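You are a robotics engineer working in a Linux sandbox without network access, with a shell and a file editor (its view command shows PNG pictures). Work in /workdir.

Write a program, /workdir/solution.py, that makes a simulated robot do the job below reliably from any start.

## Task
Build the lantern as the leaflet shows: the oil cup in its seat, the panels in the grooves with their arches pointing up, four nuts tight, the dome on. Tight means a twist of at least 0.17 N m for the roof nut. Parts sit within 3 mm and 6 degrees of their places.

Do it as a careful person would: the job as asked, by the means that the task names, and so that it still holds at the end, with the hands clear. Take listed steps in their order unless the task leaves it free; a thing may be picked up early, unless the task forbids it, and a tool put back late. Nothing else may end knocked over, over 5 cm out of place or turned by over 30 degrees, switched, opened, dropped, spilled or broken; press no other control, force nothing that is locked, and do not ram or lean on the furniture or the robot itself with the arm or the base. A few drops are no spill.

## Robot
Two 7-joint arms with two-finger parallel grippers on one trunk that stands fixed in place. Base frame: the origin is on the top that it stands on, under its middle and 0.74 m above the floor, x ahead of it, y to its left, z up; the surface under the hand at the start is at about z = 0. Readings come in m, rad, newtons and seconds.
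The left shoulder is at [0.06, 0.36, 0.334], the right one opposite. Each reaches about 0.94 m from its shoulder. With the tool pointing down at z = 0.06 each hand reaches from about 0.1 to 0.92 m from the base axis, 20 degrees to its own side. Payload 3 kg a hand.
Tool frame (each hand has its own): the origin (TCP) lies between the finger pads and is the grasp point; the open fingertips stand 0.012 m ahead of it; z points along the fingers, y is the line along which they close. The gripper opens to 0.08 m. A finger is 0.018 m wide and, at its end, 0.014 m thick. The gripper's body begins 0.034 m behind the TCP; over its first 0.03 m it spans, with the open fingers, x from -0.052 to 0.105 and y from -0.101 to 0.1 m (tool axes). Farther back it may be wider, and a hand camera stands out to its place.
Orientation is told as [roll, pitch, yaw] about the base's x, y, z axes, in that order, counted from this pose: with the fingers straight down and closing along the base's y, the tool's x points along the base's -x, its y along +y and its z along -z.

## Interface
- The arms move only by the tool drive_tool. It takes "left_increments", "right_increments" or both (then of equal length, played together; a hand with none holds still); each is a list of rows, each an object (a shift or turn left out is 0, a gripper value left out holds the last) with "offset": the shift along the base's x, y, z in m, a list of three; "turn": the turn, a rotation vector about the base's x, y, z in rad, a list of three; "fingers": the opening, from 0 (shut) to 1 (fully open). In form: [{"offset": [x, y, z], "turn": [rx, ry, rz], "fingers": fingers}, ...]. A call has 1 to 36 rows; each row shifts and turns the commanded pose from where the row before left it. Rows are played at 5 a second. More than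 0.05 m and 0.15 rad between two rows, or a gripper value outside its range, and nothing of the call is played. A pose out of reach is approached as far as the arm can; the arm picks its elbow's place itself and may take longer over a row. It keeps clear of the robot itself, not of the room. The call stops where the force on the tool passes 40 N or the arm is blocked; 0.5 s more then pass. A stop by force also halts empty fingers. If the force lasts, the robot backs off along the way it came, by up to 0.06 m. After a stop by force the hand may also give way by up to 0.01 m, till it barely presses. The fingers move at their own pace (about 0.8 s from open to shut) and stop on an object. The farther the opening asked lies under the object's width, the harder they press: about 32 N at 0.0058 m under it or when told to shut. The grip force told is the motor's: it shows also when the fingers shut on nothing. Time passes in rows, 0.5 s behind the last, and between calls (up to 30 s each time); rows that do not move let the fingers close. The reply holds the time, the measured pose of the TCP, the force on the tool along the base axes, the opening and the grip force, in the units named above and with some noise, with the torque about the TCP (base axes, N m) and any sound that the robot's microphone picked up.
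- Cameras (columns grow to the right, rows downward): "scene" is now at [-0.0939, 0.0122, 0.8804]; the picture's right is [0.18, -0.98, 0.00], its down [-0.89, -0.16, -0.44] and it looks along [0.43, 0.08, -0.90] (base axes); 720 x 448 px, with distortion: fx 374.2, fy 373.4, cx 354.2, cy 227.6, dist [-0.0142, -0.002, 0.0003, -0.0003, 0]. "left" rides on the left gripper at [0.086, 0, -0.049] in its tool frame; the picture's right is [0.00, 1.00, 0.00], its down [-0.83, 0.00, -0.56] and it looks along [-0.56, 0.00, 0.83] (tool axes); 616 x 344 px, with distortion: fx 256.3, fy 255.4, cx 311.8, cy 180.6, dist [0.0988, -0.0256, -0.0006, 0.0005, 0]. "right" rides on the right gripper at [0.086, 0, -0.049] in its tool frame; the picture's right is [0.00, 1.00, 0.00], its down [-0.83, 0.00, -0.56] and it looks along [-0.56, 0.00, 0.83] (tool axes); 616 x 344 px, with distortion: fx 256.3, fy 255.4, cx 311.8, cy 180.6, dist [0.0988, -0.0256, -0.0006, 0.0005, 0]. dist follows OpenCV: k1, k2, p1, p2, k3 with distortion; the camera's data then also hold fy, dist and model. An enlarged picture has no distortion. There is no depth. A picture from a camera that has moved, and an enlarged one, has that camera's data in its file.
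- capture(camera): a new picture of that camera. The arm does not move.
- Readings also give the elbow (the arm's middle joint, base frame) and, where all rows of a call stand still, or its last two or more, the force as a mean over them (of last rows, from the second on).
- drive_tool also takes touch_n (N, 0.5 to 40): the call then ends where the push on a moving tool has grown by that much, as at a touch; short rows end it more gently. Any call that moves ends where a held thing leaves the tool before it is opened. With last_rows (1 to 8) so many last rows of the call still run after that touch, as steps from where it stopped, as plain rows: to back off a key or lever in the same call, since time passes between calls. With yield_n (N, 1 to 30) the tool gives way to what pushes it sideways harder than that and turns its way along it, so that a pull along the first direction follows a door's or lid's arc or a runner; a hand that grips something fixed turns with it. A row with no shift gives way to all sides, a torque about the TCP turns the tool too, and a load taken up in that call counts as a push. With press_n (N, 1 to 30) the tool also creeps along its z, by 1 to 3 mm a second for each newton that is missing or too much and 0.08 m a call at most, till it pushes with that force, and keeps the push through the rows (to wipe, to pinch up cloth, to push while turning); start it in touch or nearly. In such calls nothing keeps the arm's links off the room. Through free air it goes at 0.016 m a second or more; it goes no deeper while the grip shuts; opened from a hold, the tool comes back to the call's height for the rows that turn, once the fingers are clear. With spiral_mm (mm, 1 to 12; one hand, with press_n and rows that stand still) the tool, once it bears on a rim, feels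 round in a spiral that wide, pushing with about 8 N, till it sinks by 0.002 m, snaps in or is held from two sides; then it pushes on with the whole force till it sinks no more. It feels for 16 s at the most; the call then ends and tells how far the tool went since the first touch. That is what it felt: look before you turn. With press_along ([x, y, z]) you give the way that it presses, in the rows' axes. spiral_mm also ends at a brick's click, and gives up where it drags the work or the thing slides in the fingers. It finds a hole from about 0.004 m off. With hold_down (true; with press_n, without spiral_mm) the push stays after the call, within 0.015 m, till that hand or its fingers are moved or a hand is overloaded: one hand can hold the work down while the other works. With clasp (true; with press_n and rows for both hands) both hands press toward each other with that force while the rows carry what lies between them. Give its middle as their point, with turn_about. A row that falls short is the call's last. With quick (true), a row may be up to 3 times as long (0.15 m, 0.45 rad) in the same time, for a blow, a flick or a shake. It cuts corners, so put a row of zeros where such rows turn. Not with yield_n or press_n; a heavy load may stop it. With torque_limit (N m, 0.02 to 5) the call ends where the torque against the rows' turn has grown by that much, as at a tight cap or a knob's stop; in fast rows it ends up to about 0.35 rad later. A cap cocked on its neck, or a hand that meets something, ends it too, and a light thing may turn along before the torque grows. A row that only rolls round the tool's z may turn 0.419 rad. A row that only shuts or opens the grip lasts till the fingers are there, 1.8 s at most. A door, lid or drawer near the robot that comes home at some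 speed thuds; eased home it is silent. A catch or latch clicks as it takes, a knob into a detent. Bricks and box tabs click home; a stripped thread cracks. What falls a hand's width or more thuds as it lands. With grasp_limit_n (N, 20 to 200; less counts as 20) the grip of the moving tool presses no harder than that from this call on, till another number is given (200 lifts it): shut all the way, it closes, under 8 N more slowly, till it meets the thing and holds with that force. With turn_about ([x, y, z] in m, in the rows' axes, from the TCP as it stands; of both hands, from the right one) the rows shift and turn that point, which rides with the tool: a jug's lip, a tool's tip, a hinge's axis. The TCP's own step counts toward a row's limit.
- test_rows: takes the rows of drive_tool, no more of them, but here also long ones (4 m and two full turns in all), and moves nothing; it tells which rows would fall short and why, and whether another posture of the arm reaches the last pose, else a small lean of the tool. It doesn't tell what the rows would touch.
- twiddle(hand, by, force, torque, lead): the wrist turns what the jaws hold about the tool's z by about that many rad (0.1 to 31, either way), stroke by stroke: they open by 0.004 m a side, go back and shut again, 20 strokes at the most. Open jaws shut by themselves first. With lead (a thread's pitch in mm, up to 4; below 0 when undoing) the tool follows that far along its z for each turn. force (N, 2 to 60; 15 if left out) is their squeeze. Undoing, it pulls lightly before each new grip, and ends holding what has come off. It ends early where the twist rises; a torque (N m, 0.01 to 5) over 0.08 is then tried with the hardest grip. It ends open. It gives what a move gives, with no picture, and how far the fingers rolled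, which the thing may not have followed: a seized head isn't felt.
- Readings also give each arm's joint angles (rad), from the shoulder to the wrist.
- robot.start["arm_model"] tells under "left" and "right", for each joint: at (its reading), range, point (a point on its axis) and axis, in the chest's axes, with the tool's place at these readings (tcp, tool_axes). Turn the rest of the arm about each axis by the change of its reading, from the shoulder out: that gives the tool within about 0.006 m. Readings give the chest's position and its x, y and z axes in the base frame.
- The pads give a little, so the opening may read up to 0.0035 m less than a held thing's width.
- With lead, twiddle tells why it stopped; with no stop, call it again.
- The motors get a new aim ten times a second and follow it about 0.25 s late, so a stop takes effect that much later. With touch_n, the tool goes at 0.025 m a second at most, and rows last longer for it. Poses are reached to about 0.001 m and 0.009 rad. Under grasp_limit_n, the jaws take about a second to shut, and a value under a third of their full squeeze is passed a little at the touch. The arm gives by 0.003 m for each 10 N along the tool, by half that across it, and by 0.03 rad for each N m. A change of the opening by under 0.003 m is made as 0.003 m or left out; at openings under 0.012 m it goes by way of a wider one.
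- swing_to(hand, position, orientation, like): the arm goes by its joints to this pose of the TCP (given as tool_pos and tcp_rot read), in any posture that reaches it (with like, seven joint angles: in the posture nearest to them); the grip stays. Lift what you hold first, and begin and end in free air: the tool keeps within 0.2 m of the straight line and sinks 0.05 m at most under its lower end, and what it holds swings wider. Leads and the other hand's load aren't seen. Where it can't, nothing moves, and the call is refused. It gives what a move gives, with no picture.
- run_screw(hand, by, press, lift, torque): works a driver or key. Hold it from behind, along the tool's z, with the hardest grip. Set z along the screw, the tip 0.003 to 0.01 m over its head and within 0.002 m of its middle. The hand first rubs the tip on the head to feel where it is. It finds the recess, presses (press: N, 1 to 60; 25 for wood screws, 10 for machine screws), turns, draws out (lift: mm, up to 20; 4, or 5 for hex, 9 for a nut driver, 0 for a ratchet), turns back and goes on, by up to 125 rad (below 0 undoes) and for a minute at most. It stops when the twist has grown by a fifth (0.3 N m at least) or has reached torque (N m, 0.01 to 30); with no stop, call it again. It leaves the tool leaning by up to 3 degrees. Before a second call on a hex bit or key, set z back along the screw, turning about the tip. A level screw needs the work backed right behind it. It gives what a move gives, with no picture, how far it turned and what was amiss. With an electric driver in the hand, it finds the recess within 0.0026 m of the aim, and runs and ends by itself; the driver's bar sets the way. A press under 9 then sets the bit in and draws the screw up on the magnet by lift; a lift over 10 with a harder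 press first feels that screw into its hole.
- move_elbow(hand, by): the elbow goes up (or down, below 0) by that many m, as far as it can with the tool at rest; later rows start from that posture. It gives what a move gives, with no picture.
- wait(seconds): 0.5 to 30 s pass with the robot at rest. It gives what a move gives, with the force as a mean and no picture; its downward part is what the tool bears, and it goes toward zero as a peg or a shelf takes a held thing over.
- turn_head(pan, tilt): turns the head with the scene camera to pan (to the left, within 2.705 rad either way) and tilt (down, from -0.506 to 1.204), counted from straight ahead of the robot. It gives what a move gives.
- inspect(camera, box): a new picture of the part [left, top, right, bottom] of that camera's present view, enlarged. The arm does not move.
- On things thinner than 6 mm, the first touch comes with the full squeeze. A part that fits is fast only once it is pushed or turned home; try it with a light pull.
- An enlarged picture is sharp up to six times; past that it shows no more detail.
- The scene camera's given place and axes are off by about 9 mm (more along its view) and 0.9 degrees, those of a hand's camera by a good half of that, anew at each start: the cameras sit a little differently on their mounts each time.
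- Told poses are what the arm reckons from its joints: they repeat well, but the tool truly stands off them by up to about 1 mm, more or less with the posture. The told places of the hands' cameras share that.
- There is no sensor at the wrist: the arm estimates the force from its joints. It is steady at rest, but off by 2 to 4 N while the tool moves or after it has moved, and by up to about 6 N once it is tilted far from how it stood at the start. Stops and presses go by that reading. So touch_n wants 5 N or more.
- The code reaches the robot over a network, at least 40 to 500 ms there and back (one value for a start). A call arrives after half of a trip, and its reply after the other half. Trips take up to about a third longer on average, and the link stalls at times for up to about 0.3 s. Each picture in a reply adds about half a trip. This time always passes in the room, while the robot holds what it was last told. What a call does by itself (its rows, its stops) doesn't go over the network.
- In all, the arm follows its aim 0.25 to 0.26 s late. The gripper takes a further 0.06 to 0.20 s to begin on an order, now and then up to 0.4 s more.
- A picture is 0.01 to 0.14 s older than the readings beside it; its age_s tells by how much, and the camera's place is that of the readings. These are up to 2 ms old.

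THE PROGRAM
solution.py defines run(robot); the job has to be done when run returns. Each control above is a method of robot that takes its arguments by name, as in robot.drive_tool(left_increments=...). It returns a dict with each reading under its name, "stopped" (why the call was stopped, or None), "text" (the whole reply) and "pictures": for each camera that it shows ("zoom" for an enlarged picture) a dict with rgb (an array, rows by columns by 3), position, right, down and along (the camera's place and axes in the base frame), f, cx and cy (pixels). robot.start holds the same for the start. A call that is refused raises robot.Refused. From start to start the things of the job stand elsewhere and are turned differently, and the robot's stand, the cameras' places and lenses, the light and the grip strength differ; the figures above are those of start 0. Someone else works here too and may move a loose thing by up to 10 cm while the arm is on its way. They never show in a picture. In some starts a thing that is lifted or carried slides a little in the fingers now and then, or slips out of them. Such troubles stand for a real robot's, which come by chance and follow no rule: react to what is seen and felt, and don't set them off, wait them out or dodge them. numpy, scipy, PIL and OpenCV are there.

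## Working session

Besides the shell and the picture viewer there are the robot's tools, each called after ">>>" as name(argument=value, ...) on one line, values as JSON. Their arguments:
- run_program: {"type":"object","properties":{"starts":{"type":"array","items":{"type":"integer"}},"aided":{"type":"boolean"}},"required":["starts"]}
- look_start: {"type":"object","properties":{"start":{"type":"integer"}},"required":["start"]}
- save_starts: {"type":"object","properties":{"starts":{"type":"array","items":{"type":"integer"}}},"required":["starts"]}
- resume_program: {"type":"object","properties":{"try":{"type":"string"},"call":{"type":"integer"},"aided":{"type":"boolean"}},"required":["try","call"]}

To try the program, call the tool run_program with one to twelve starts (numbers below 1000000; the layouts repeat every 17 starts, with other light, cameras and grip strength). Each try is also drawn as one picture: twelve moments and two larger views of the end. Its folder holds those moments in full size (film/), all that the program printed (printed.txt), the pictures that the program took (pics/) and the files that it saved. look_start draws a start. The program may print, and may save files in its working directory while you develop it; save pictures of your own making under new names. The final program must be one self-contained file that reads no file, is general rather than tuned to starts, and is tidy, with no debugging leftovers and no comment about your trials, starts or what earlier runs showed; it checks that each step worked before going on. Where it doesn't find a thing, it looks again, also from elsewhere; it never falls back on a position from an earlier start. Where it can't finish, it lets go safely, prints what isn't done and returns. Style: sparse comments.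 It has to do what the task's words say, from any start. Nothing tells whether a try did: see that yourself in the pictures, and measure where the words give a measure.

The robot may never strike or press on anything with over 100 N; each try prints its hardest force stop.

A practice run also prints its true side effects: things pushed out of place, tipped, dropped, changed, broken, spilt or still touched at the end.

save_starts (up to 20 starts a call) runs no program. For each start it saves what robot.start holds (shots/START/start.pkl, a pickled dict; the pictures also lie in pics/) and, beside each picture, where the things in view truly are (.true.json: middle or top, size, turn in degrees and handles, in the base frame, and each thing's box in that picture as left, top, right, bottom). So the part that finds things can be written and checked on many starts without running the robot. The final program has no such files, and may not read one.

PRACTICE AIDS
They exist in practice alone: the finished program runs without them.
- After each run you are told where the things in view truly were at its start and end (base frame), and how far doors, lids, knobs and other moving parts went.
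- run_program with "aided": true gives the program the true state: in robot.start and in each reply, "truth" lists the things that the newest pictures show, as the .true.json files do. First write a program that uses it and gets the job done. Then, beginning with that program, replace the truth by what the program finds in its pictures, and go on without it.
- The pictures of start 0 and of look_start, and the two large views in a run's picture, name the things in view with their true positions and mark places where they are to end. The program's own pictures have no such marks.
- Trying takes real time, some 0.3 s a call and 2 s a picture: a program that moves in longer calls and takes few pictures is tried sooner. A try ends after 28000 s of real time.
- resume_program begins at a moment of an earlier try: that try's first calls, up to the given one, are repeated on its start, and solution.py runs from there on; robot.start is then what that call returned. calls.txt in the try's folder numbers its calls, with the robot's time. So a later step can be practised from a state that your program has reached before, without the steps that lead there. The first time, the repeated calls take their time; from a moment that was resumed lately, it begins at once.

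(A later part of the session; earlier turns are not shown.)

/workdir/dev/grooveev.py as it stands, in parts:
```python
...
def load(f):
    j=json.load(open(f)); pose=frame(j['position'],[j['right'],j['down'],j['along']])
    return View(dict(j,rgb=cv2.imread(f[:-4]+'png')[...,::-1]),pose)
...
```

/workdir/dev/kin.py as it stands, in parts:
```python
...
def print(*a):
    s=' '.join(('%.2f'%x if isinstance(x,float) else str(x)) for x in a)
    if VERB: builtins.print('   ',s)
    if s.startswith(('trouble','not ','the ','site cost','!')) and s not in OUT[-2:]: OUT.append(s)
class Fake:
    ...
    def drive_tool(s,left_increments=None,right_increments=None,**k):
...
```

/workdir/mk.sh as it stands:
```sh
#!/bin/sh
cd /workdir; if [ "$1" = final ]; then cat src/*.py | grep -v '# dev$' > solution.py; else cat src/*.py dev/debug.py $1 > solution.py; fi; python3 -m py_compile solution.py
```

View /workdir/v/a.png

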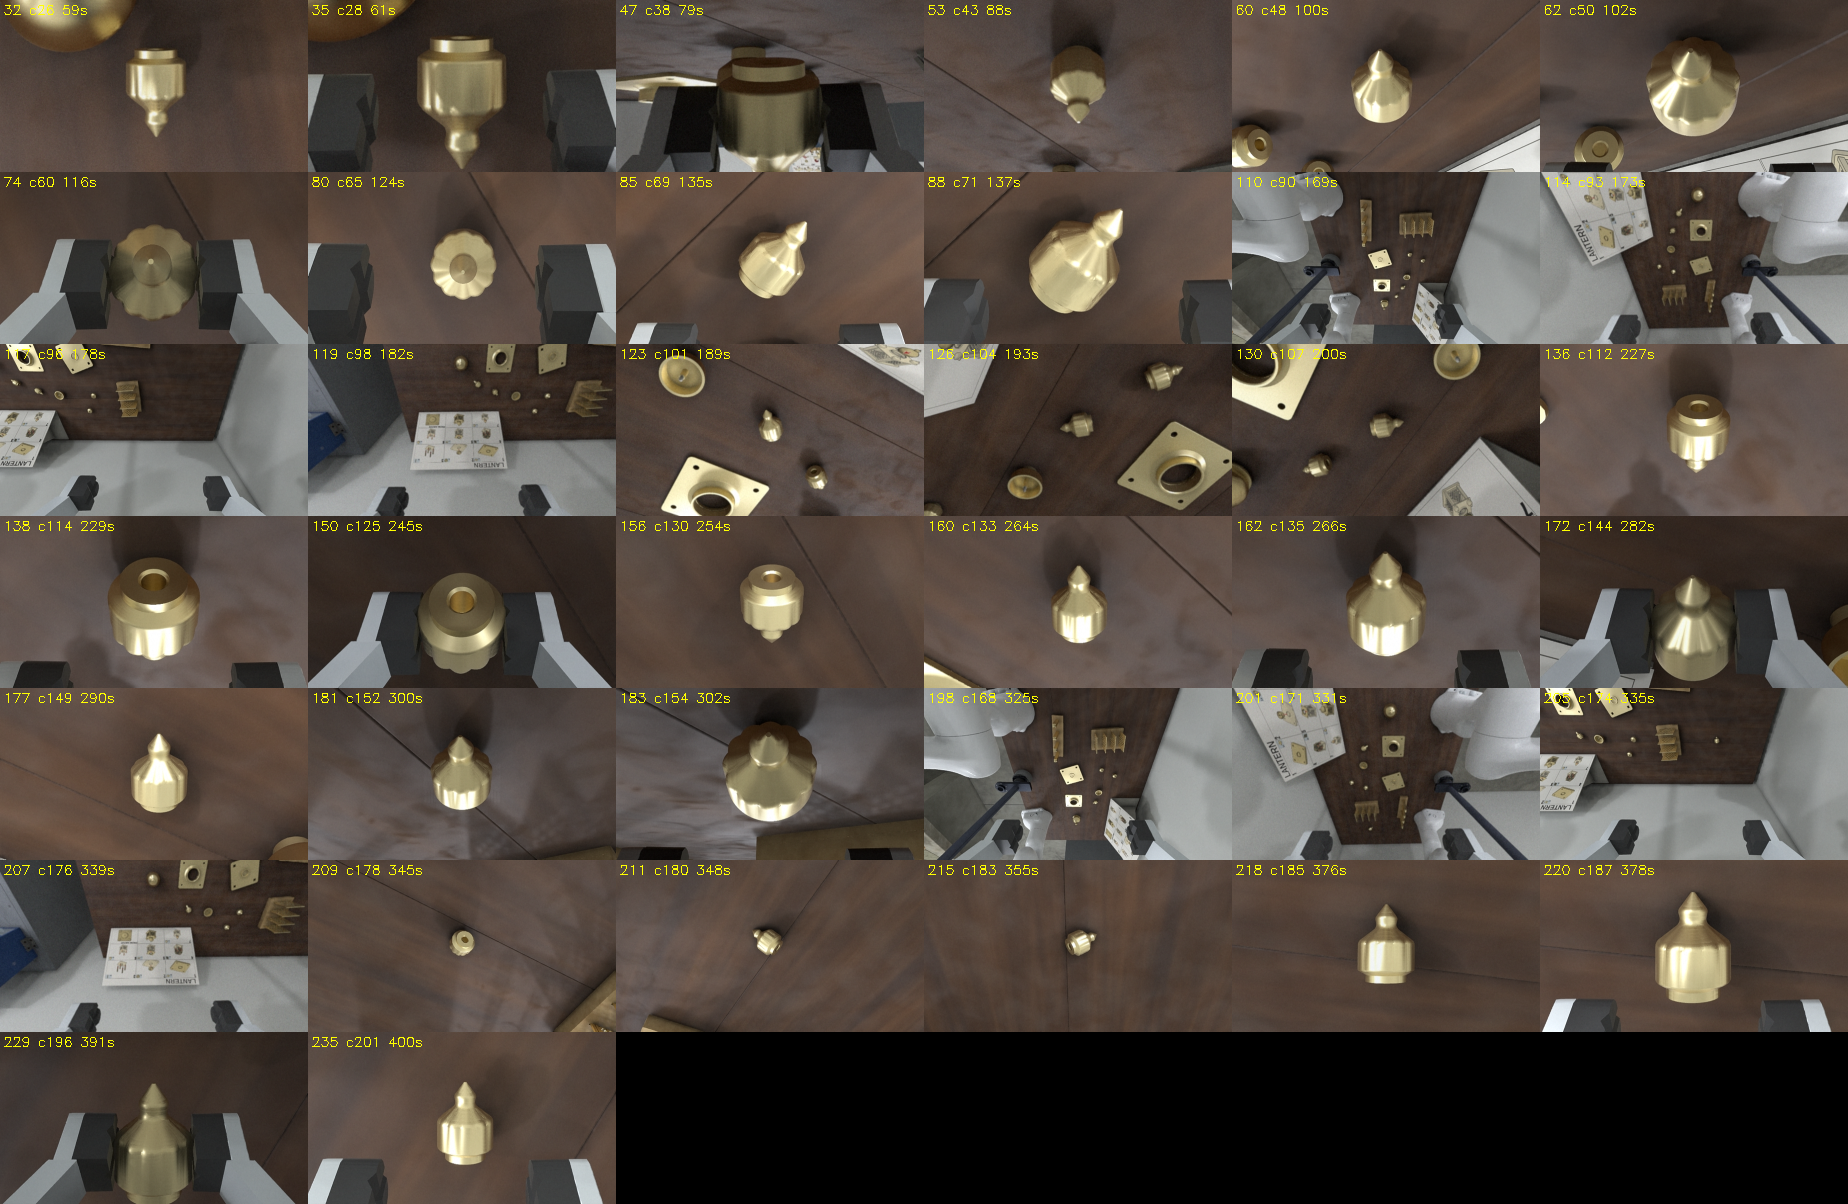

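```bash
cd /workdir && awk '$1>=443 && $1<=452 || $1>=472 && $1<=486' runs/065_start233/calls.txt | tr '\n' ';'; python3 - <<'E'
import glob,os,cv2,numpy as np
r='runs/065_start233'
pics=sorted(int(os.path.basename(p).split('_')[0]) for p in glob.glob(r+'/pics/*_zoom.png'))
calls=[l.split() for l in open(r+'/calls.txt') if 'inspect' in l]
sel=[(p,c) for p,c in zip(pics,calls) if 400<float(c[1])<760 or float(c[1])>1130]
print(len(sel), [ (c[0],c[1]) for p,c in sel if open(f'{r}/pics/{p:03d}_zoom.json').read().count('"f": 25')])
L=[]
for p,c in sel[:90]:
    im=cv2.resize(cv2.imread(f'{r}/pics/{p:03d}_zoom.png'),(205,115),interpolation=cv2.INTER_AREA); cv2.putText(im,f'{p} c{c[0]} {float(c[1]):.0f}s',(3,12),0,.4,(0,255,255)); L.append(im)
L+=[L[0]*0]*(-len(L)%9)
cv2.imwrite('v/a.png',np.vstack([np.hstack(L[i:i+9]) for i in range(0,len(L),9)]))
E
ls runs/065_start233/pics | sed -n '/^52[0-9]/p;/^53[0-3]/p' | tr '\n' ' '
```

```text
443 774.9 s inspect;444 776.1 s drive_tool;445 778.1 s drive_tool;446 779.5 s drive_tool;447 780.7 s drive_tool;448 781.9 s drive_tool;449 783.5 s drive_tool;450 785.0 s drive_tool;451 788.6 s swing_to;452 788.9 s inspect;472 819.2 s inspect;473 820.5 s drive_tool;474 822.5 s drive_tool;475 823.7 s drive_tool;476 824.9 s drive_tool;477 826.1 s drive_tool;478 827.7 s drive_tool;479 829.1 s drive_tool;480 831.6 s swing_to;481 832.6 s drive_tool;482 834.2 s drive_tool;483 836.0 s drive_tool;484 838.0 s drive_tool;485 840.6 s swing_to;486 840.9 s inspect;104 []
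```

View /workdir/v/a.png

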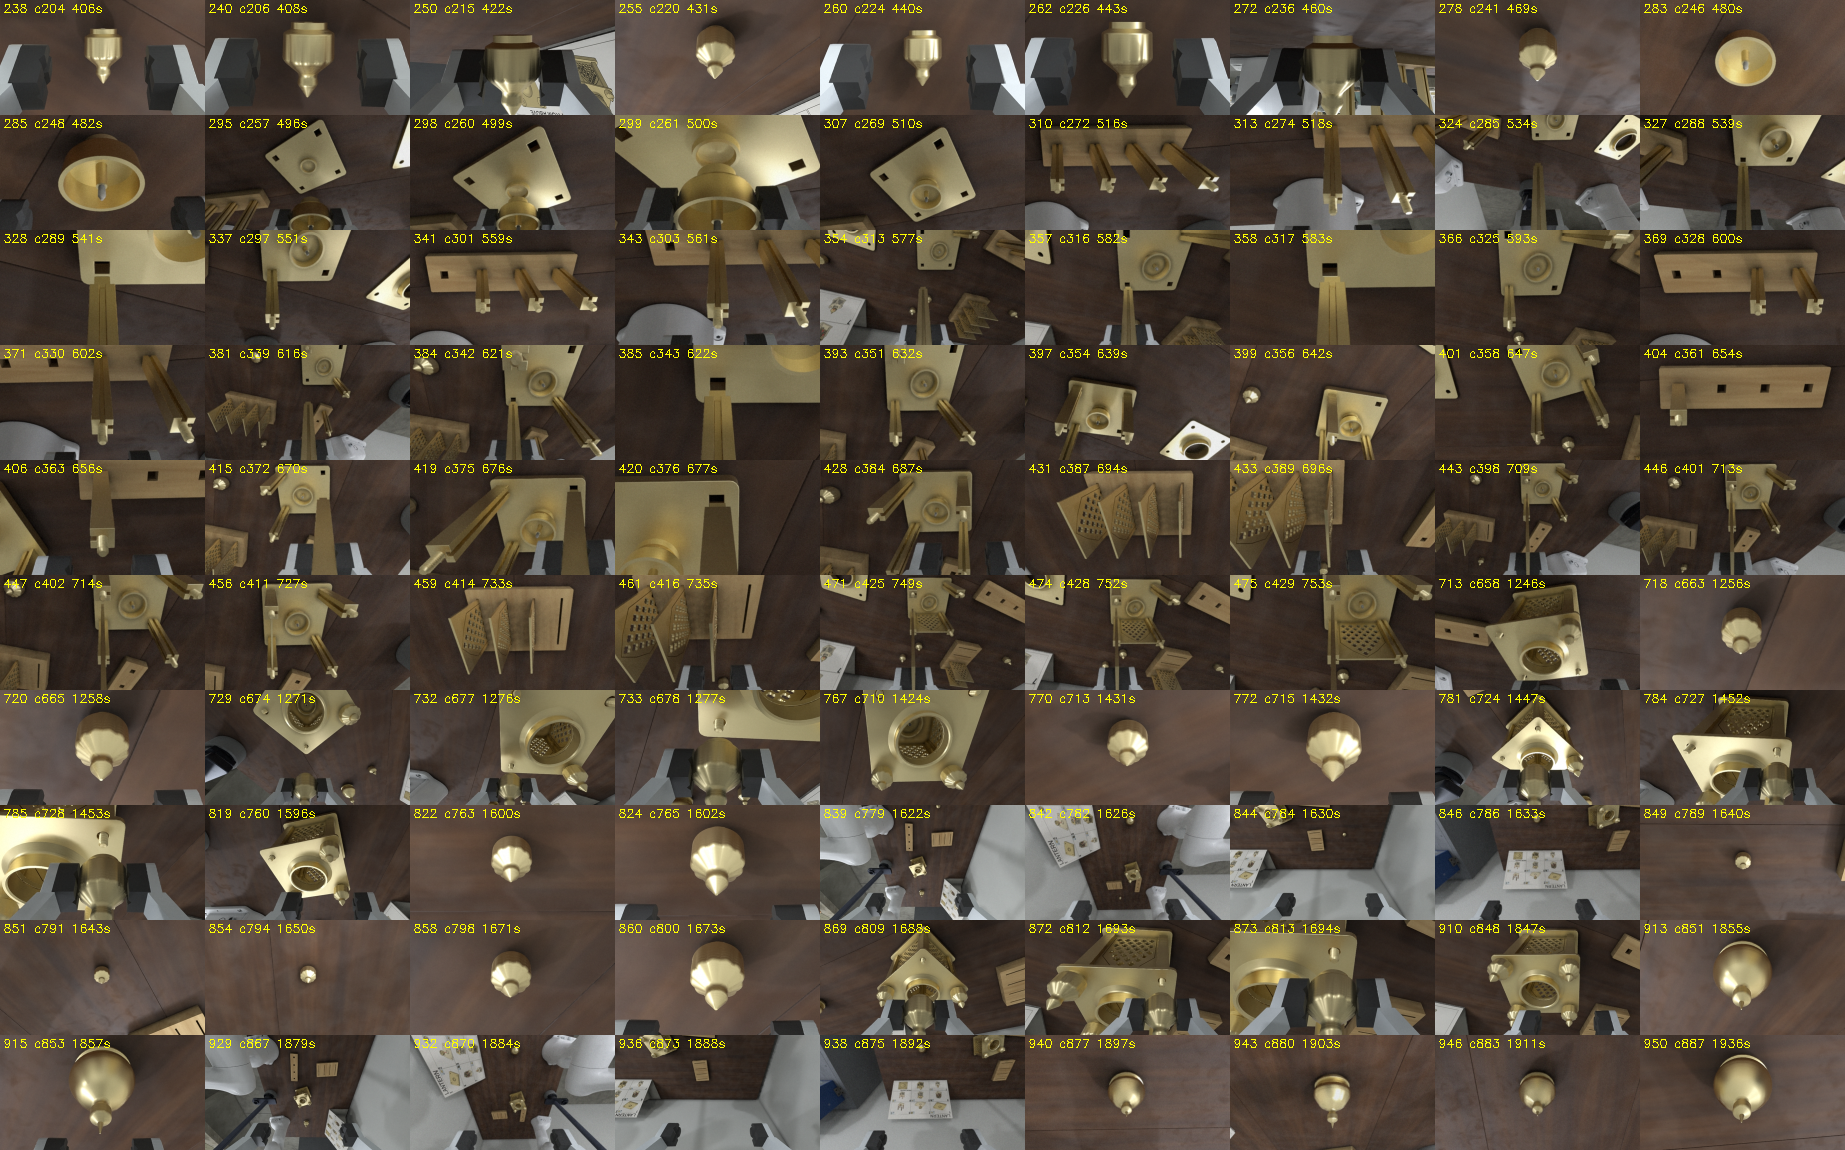

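```bash
cd /workdir && awk '$1>=500 && $1<=512' runs/065_start233/calls.txt | tr '\n' ';'; echo; sed -n 170,196p src/d_arm.py; grep -l 'rake' runs/0[3-6]*/log.txt 2>/dev/null | tr '\n' ' '; grep -l 'force on the tool passed' runs/0[4-6]*/printed.txt | tr '\n' ' '
```

```text
500 864.7 s inspect;501 880.5 s swing_to;502 882.1 s drive_tool;503 885.9 s drive_tool;504 890.6 s drive_tool;505 892.8 s drive_tool;506 894.6 s drive_tool;507 896.4 s drive_tool;508 897.4 s drive_tool;509 899.4 s swing_to;510 901.5 s swing_to;511 901.8 s inspect;512 903.0 s swing_to;
    def drive(self, rows, **options):
        reply = self.cell.call('drive_tool', **{self.name + '_increments': rows}, **options)
        return reply['stopped']

    def grip(self, opening):
        self.drive([{'fingers': min(1., opening / 0.08)}])

    def go(self, goal, step=0.04, opening=None, touch=None):
        """Moves the tool straight to a pose. With touch, tells whether it met something first."""
        way, turn = gap(self.pose, goal)
        count = int(np.clip(np.ceil(max(norm(way) / step, norm(turn) / 0.13)), 1, 36))
        rows = [{'offset': (way / count).tolist(), 'turn': (turn / count).tolist()} for _ in range(count)]
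        if opening is not None:
            rows[0]['fingers'] = min(1., opening / 0.08)
        stopped = self.drive(rows, **({'touch_n': touch} if touch else {}))
        if stopped and touch and 'force' in stopped:
            return True
        way, turn = gap(self.pose, goal)
        if stopped or norm(way) > 0.007 or norm(turn) > 0.04:
            self.barred.append(goal)
            raise Trouble(stopped or f'the {self.name} hand fell short of its goal')
        return False

    def rise(self, height, **options):
        return self.go(shift(z=height) @ self.pose, **options)

    def swing(self, joints):
runs/042_start64/log.txt runs/044_start76/log.txt runs/045_start76/log.txt runs/047_start91/log.txt runs/047_start93/log.txt runs/047_start94/log.txt runs/047_start95/log.txt runs/047_start96/log.txt runs/047_start97/log.txt runs/052_start102/log.txt runs/052_start103/log.txt runs/053_start116/log.txt runs/063_start213/log.txt runs/065_start233/printed.txt 
```

```bash
cd /workdir && cp solution.py solution_new.py && cat > solution.py <<'E'
import numpy as np
def run(robot):
    def show(tag,r):
        print(tag, r.get('stopped'), *[np.round(r['left_'+k],3).tolist() for k in ('tool_pos','tcp_rot','contact_force','opening','grasp_force','elbow','joint angles')], flush=True)
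    r=robot.start; show('start',r); print(r['text'][:300])
    robot.capture(camera='scene'); robot.capture(camera='left')
    r=robot.drive_tool(left_increments=[{'fingers':(r['left_opening']+0.008)/0.08}]); show('grip',r)
    r=robot.drive_tool(left_increments=[{'offset':[0,0,0.02]}]*5); show('rise',r)
    robot.capture(camera='scene'); robot.capture(camera='left')
E
```

```text
(no output)
```

>>> resume_program(try="065_start233", call=504, aided=true)

```text
start 233: the program ran to its end; ended at 896 s after 6 calls; force stops 0; side effects: none; picture: runs/066_start233/film.png
truly, at the start (base frame, m): lantern base middle [0.29, 0.02, 0.009], turned -161.0 degrees; oil cup middle [0.455, -0.103, 0.013], turned 20.0 degrees; lantern roof middle [0.295, -0.197, 0.009], turned -91.0 degrees; grooved post middle [0.233, 0.319, 0.064], turned -94.0 degrees; pierced panel middle [0.409, 0.232, 0.052], turned -86.0 degrees; grooved post middle [0.229, 0.267, 0.064], turned -94.0 degrees; pierced panel middle [0.449, 0.234, 0.052], turned -86.0 degrees; grooved post middle [0.226, 0.215, 0.064], turned -94.0 degrees; pierced panel middle [0.488, 0.237, 0.052], turned -86.0 degrees; grooved post middle [0.222, 0.163, 0.064], turned -94.0 degrees; pierced panel middle [0.528, 0.239, 0.052], turned -86.0 degrees; lantern dome middle [0.312, -0.366, 0.039], turned -36.0 degrees; roof nut middle [0.397, -0.292, 0.012], turned -127.0 degrees; roof nut middle [0.444, -0.194, 0.012], turned 118.0 degrees; roof nut middle [0.34, -0.416, 0.012], turned -99.0 degrees; roof nut middle [0.452, -0.329, 0.012], turned -81.0 degrees
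truly, at the end (base frame, m): lantern base middle [0.29, 0.02, 0.009], turned -161.0 degrees; oil cup middle [0.289, 0.021, 0.026], turned 68.0 degrees; lantern roof middle [0.295, -0.197, 0.009], turned -91.0 degrees; grooved post middle [0.239, 0.046, 0.06], turned -71.0 degrees; pierced panel middle [0.329, 0.034, 0.059], turned -71.0 degrees; grooved post middle [0.342, -0.005, 0.06], turned 108.0 degrees; pierced panel middle [0.303, -0.018, 0.059], turned -161.0 degrees; grooved post middle [0.316, 0.072, 0.06], turned -161.0 degrees; pierced panel middle [0.277, 0.059, 0.059], turned 19.0 degrees; grooved post middle [0.265, -0.032, 0.06], turned 18.0 degrees; pierced panel middle [0.574, 0.145, 0.001], turned 127.0 degrees; lantern dome middle [0.312, -0.366, 0.039], turned -36.0 degrees; roof nut middle [0.42, 0.44, 0.017], turned 125.0 degrees; roof nut middle [0.459, 0.058, 0.017], turned -121.0 degrees; roof nut middle [0.54, 0.018, 0.017], turned 60.0 degrees; roof nut middle [0.418, -0.279, 0.017], turned 119.0 degrees
start None [0.579, 0.123, 0.015] [0.0, 0.002, -0.785] [-1.1, 2.4, 8.7] 0.0 33.6 [0.291, 0.256, 0.54] [0.421, 0.632, 0.007, 2.096, -0.01, 0.415, -0.349]
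t: 890.6
left_tool_pos: [0.579, 0.123, 0.0146]
left_tcp_rot: [0.0, 0.002, -0.785]
left_contact_force: [-1.1, 2.4, 8.7]
left_wrist_torque: [-0.28, 0.18, -0.13]
left_opening: 0.0
left_grasp_force: 33.6
left_joint angles: [0.421, 0.632, 0.007, 2.096, -0.01, 0.415, -0.349]
left_elbow: [0.2911, 0.2559, 0
grip None [0.579, 0.123, 0.015] [-0.002, 0.002, -0.787] [0.8, -1.2, 0.6] 0.008 0.2 [0.291, 0.256, 0.54] [0.421, 0.632, 0.009, 2.096, -0.01, 0.417, -0.351]
rise None [0.579, 0.123, 0.112] [-0.002, 0.002, -0.787] [0.6, -0.6, -0.2] 0.008 0.1 [0.243, 0.279, 0.592] [0.41, 0.405, 0.017, 2.147, -0.01, 0.593, -0.351]
```

```bash
cd /workdir && cp solution_new.py solution.py; awk '$1>=761 && $1<=779 || $1>=796 && $1<=809 || $1>=851 && $1<=867' runs/065_start233/calls.txt | awk '{printf "%s %s +%.1f; ", $1, substr($4,1,5), $2-p; p=$2}'; echo; python3 - <<'E'
import glob,os,cv2,json,numpy as np
r='runs/065_start233'
for p in (822,824,858,860): print(p,json.load(open(f'{r}/pics/{p}_zoom.json')))
pics=sorted(int(os.path.basename(p).split('_')[0]) for p in glob.glob(r+'/pics/*_zoom.png'))
calls=[l.split() for l in open(r+'/calls.txt') if 'inspect' in l]
print([(p,c[0],c[1]) for p,c in zip(pics,calls) if float(c[1])>1930])
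E
```

```text
761 swing +1597.6; 762 swing +2.3; 763 inspe +0.3; 764 drive +1.4; 765 inspe +0.3; 766 drive +1.4; 767 drive +2.2; 768 drive +1.2; 769 drive +1.1; 770 drive +2.0; 771 drive +1.0; 772 drive +1.2; 773 drive +1.8; 774 drive +1.6; 775 drive +1.4; 776 swing +1.0; 777 swing +2.0; 778 swing +2.1; 779 inspe +0.3; 796 swing +45.3; 797 swing +3.2; 798 inspe +0.3; 799 drive +1.8; 800 inspe +0.3; 801 drive +1.4; 802 drive +2.2; 803 drive +1.4; 804 drive +1.2; 805 drive +1.6; 806 drive +1.2; 807 swing +2.6; 808 swing +3.2; 809 inspe +0.3; 851 inspe +166.4; 852 drive +1.9; 853 inspe +0.3; 854 drive +1.4; 855 drive +2.0; 856 drive +1.4; 857 drive +1.2; 858 drive +1.6; 859 drive +1.3; 860 drive +1.0; 861 drive +1.2; 862 drive +1.8; 863 drive +1.6; 864 drive +1.0; 865 swing +3.1; 866 swing +3.1; 867 inspe +0.3; 
822 {'position': [0.3335, 0.4411, 0.135], 'right': [0.0056, 1.0, -0.0005], 'down': [0.8242, -0.0044, 0.5663], 'along': [0.5663, -0.0036, -0.8242], 'f': 729.7, 'cx': 325.1, 'cy': 160.6, 'age_s': 0.025}
824 {'position': [0.333, 0.4414, 0.1059], 'right': [0.0155, 0.9999, -0.0001], 'down': [0.8285, -0.0128, 0.5598], 'along': [0.5597, -0.0087, -0.8286], 'f': 820.5, 'cx': 332.2, 'cy': 40.4, 'age_s': 0.028}
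858 {'position': [0.3749, 0.5124, 0.1354], 'right': [0.8321, 0.5546, 0.005], 'down': [0.456, -0.6892, 0.5631], 'along': [0.3158, -0.4663, -0.8264], 'f': 729.7, 'cx': 326.5, 'cy': 160.6, 'age_s': 0.039}
860 {'position': [0.3735, 0.5128, 0.1053], 'right': [0.8272, 0.562, -0.0007], 'down': [0.4634, -0.6814, 0.5665], 'along': [0.3179, -0.469, -0.8241], 'f': 816.9, 'cx': 332.0, 'cy': 44.1, 'age_s': 0.042}
[(950, '887', '1936.0'), (952, '889', '1938.3'), (966, '903', '1959.4'), (968, '905', '1964.4'), (971, '908', '1969.1'), (973, '910', '1972.6'), (975, '912', '1978.4'), (979, '916', '1985.0'), (983, '919', '1993.5'), (987, '923', '2019.6'), (989, '925', '2021.8'), (998, '934', '2036.9'), (1001, '937', '2041.1'), (1002, '938', '2042.2'), (1010, '946', '2052.0')]
```

```bash
cd /workdir && cat > solution.py <<'E'
import numpy as np
def run(robot):
    def show(tag,r):
        print(tag, r.get('stopped'), *[np.round(r['left_'+k],3).tolist() for k in ('tool_pos','tcp_rot','contact_force','wrist_torque','opening','elbow','joint angles')], flush=True)
    r=robot.start; show('start',r); print(np.round(r['right_tool_pos'],3), np.round(r['right_elbow'],3))
    robot.capture(camera='scene'); robot.capture(camera='left'); robot.capture(camera='right')
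    r=robot.drive_tool(left_increments=[{'offset':[0,0,0.004]}]*4); show('rise',r)
    robot.capture(camera='scene'); robot.capture(camera='left')
E
```

```text
(no output)
```

>>> resume_program(try="065_start233", call=769, aided=true)

```text
start 233: the program ran to its end; ended at 1612 s after 6 calls; force stops 1, the hardest at 40 N; side effects: jl nut0 is still touched; picture: runs/067_start233/film.png
truly, at the start (base frame, m): lantern base middle [0.29, 0.02, 0.009], turned -161.0 degrees; oil cup middle [0.455, -0.103, 0.013], turned 20.0 degrees; lantern roof middle [0.295, -0.197, 0.009], turned -91.0 degrees; grooved post middle [0.233, 0.319, 0.064], turned -94.0 degrees; pierced panel middle [0.409, 0.232, 0.052], turned -86.0 degrees; grooved post middle [0.229, 0.267, 0.064], turned -94.0 degrees; pierced panel middle [0.449, 0.234, 0.052], turned -86.0 degrees; grooved post middle [0.226, 0.215, 0.064], turned -94.0 degrees; pierced panel middle [0.488, 0.237, 0.052], turned -86.0 degrees; grooved post middle [0.222, 0.163, 0.064], turned -94.0 degrees; pierced panel middle [0.528, 0.239, 0.052], turned -86.0 degrees; lantern dome middle [0.312, -0.366, 0.039], turned -36.0 degrees; roof nut middle [0.397, -0.292, 0.012], turned -127.0 degrees; roof nut middle [0.444, -0.194, 0.012], turned 118.0 degrees; roof nut middle [0.34, -0.416, 0.012], turned -99.0 degrees; roof nut middle [0.452, -0.329, 0.012], turned -81.0 degrees
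truly, at the end (base frame, m): lantern base middle [0.29, 0.021, 0.009], turned -160.0 degrees; lantern roof middle [0.29, 0.022, 0.114], turned 111.0 degrees; grooved post middle [0.237, 0.046, 0.06], turned -70.0 degrees; pierced panel middle [0.328, 0.035, 0.059], turned -69.0 degrees; grooved post middle [0.343, -0.003, 0.06], turned 107.0 degrees; pierced panel middle [0.304, -0.017, 0.059], turned -159.0 degrees; pierced panel middle [0.276, 0.06, 0.059], turned 21.0 degrees; grooved post middle [0.265, -0.031, 0.06], turned 16.0 degrees; pierced panel middle [0.251, 0.007, 0.059], turned -69.0 degrees; lantern dome middle [0.312, -0.366, 0.039], turned -36.0 degrees; roof nut middle [0.42, 0.44, 0.036], turned 125.0 degrees; roof nut middle [0.265, -0.031, 0.125], turned -137.0 degrees; roof nut middle [0.343, -0.003, 0.126], turned -67.0 degrees; roof nut middle [0.314, 0.073, 0.126], turned -107.0 degrees; panel rack middle [0.468, 0.235, 0.011], turned -86.0 degrees; post rack middle [0.228, 0.241, 0.008], turned -94.0 degrees
start None [0.419, 0.44, 0.02] [0.0, 0.005, -0.005] [0.6, -1.7, -1.2] [-0.07, 0.03, -0.09] 0.024 [0.236, 0.395, 0.607] [-0.19, 0.326, -0.014, 2.765, 0.061, 0.054, -0.269]
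[ 0.331 -0.36   0.614] [-0.096 -0.366  0.621]
rise None [0.419, 0.44, 0.036] [0.0, 0.005, -0.005] [0.4, -1.2, -1.2] [-0.14, 0.21, -0.22] 0.024 [0.218, 0.391, 0.618] [-0.178, 0.262, -0.026, 2.782, 0.056, 0.103, -0.264]
```

```bash
cd /workdir && ./mk.sh final && cmp solution.py solution_new.py; awk 'length>120' solution.py | wc -l; grep -c 'dev$\|truth' solution.py; cp solution.py solution_068.py; rm -rf src_old14; cp -r src src_old14; awk '$1>=562 && $1<=576' runs/065_start233/calls.txt | awk '{printf "%s %s +%.1f; ", $1, substr($4,1,5), $2-p; p=$2}'
```

```text
0
0
562 inspe +996.5; 563 drive +1.5; 564 drive +1.0; 565 drive +1.0; 566 drive +1.5; 567 drive +1.0; 568 drive +1.4; 569 drive +1.0; 570 drive +2.0; 571 drive +2.2; 572 drive +1.2; 573 drive +1.4; 574 drive +1.2; 575 inspe +0.3; 576 swing +3.3; 
```

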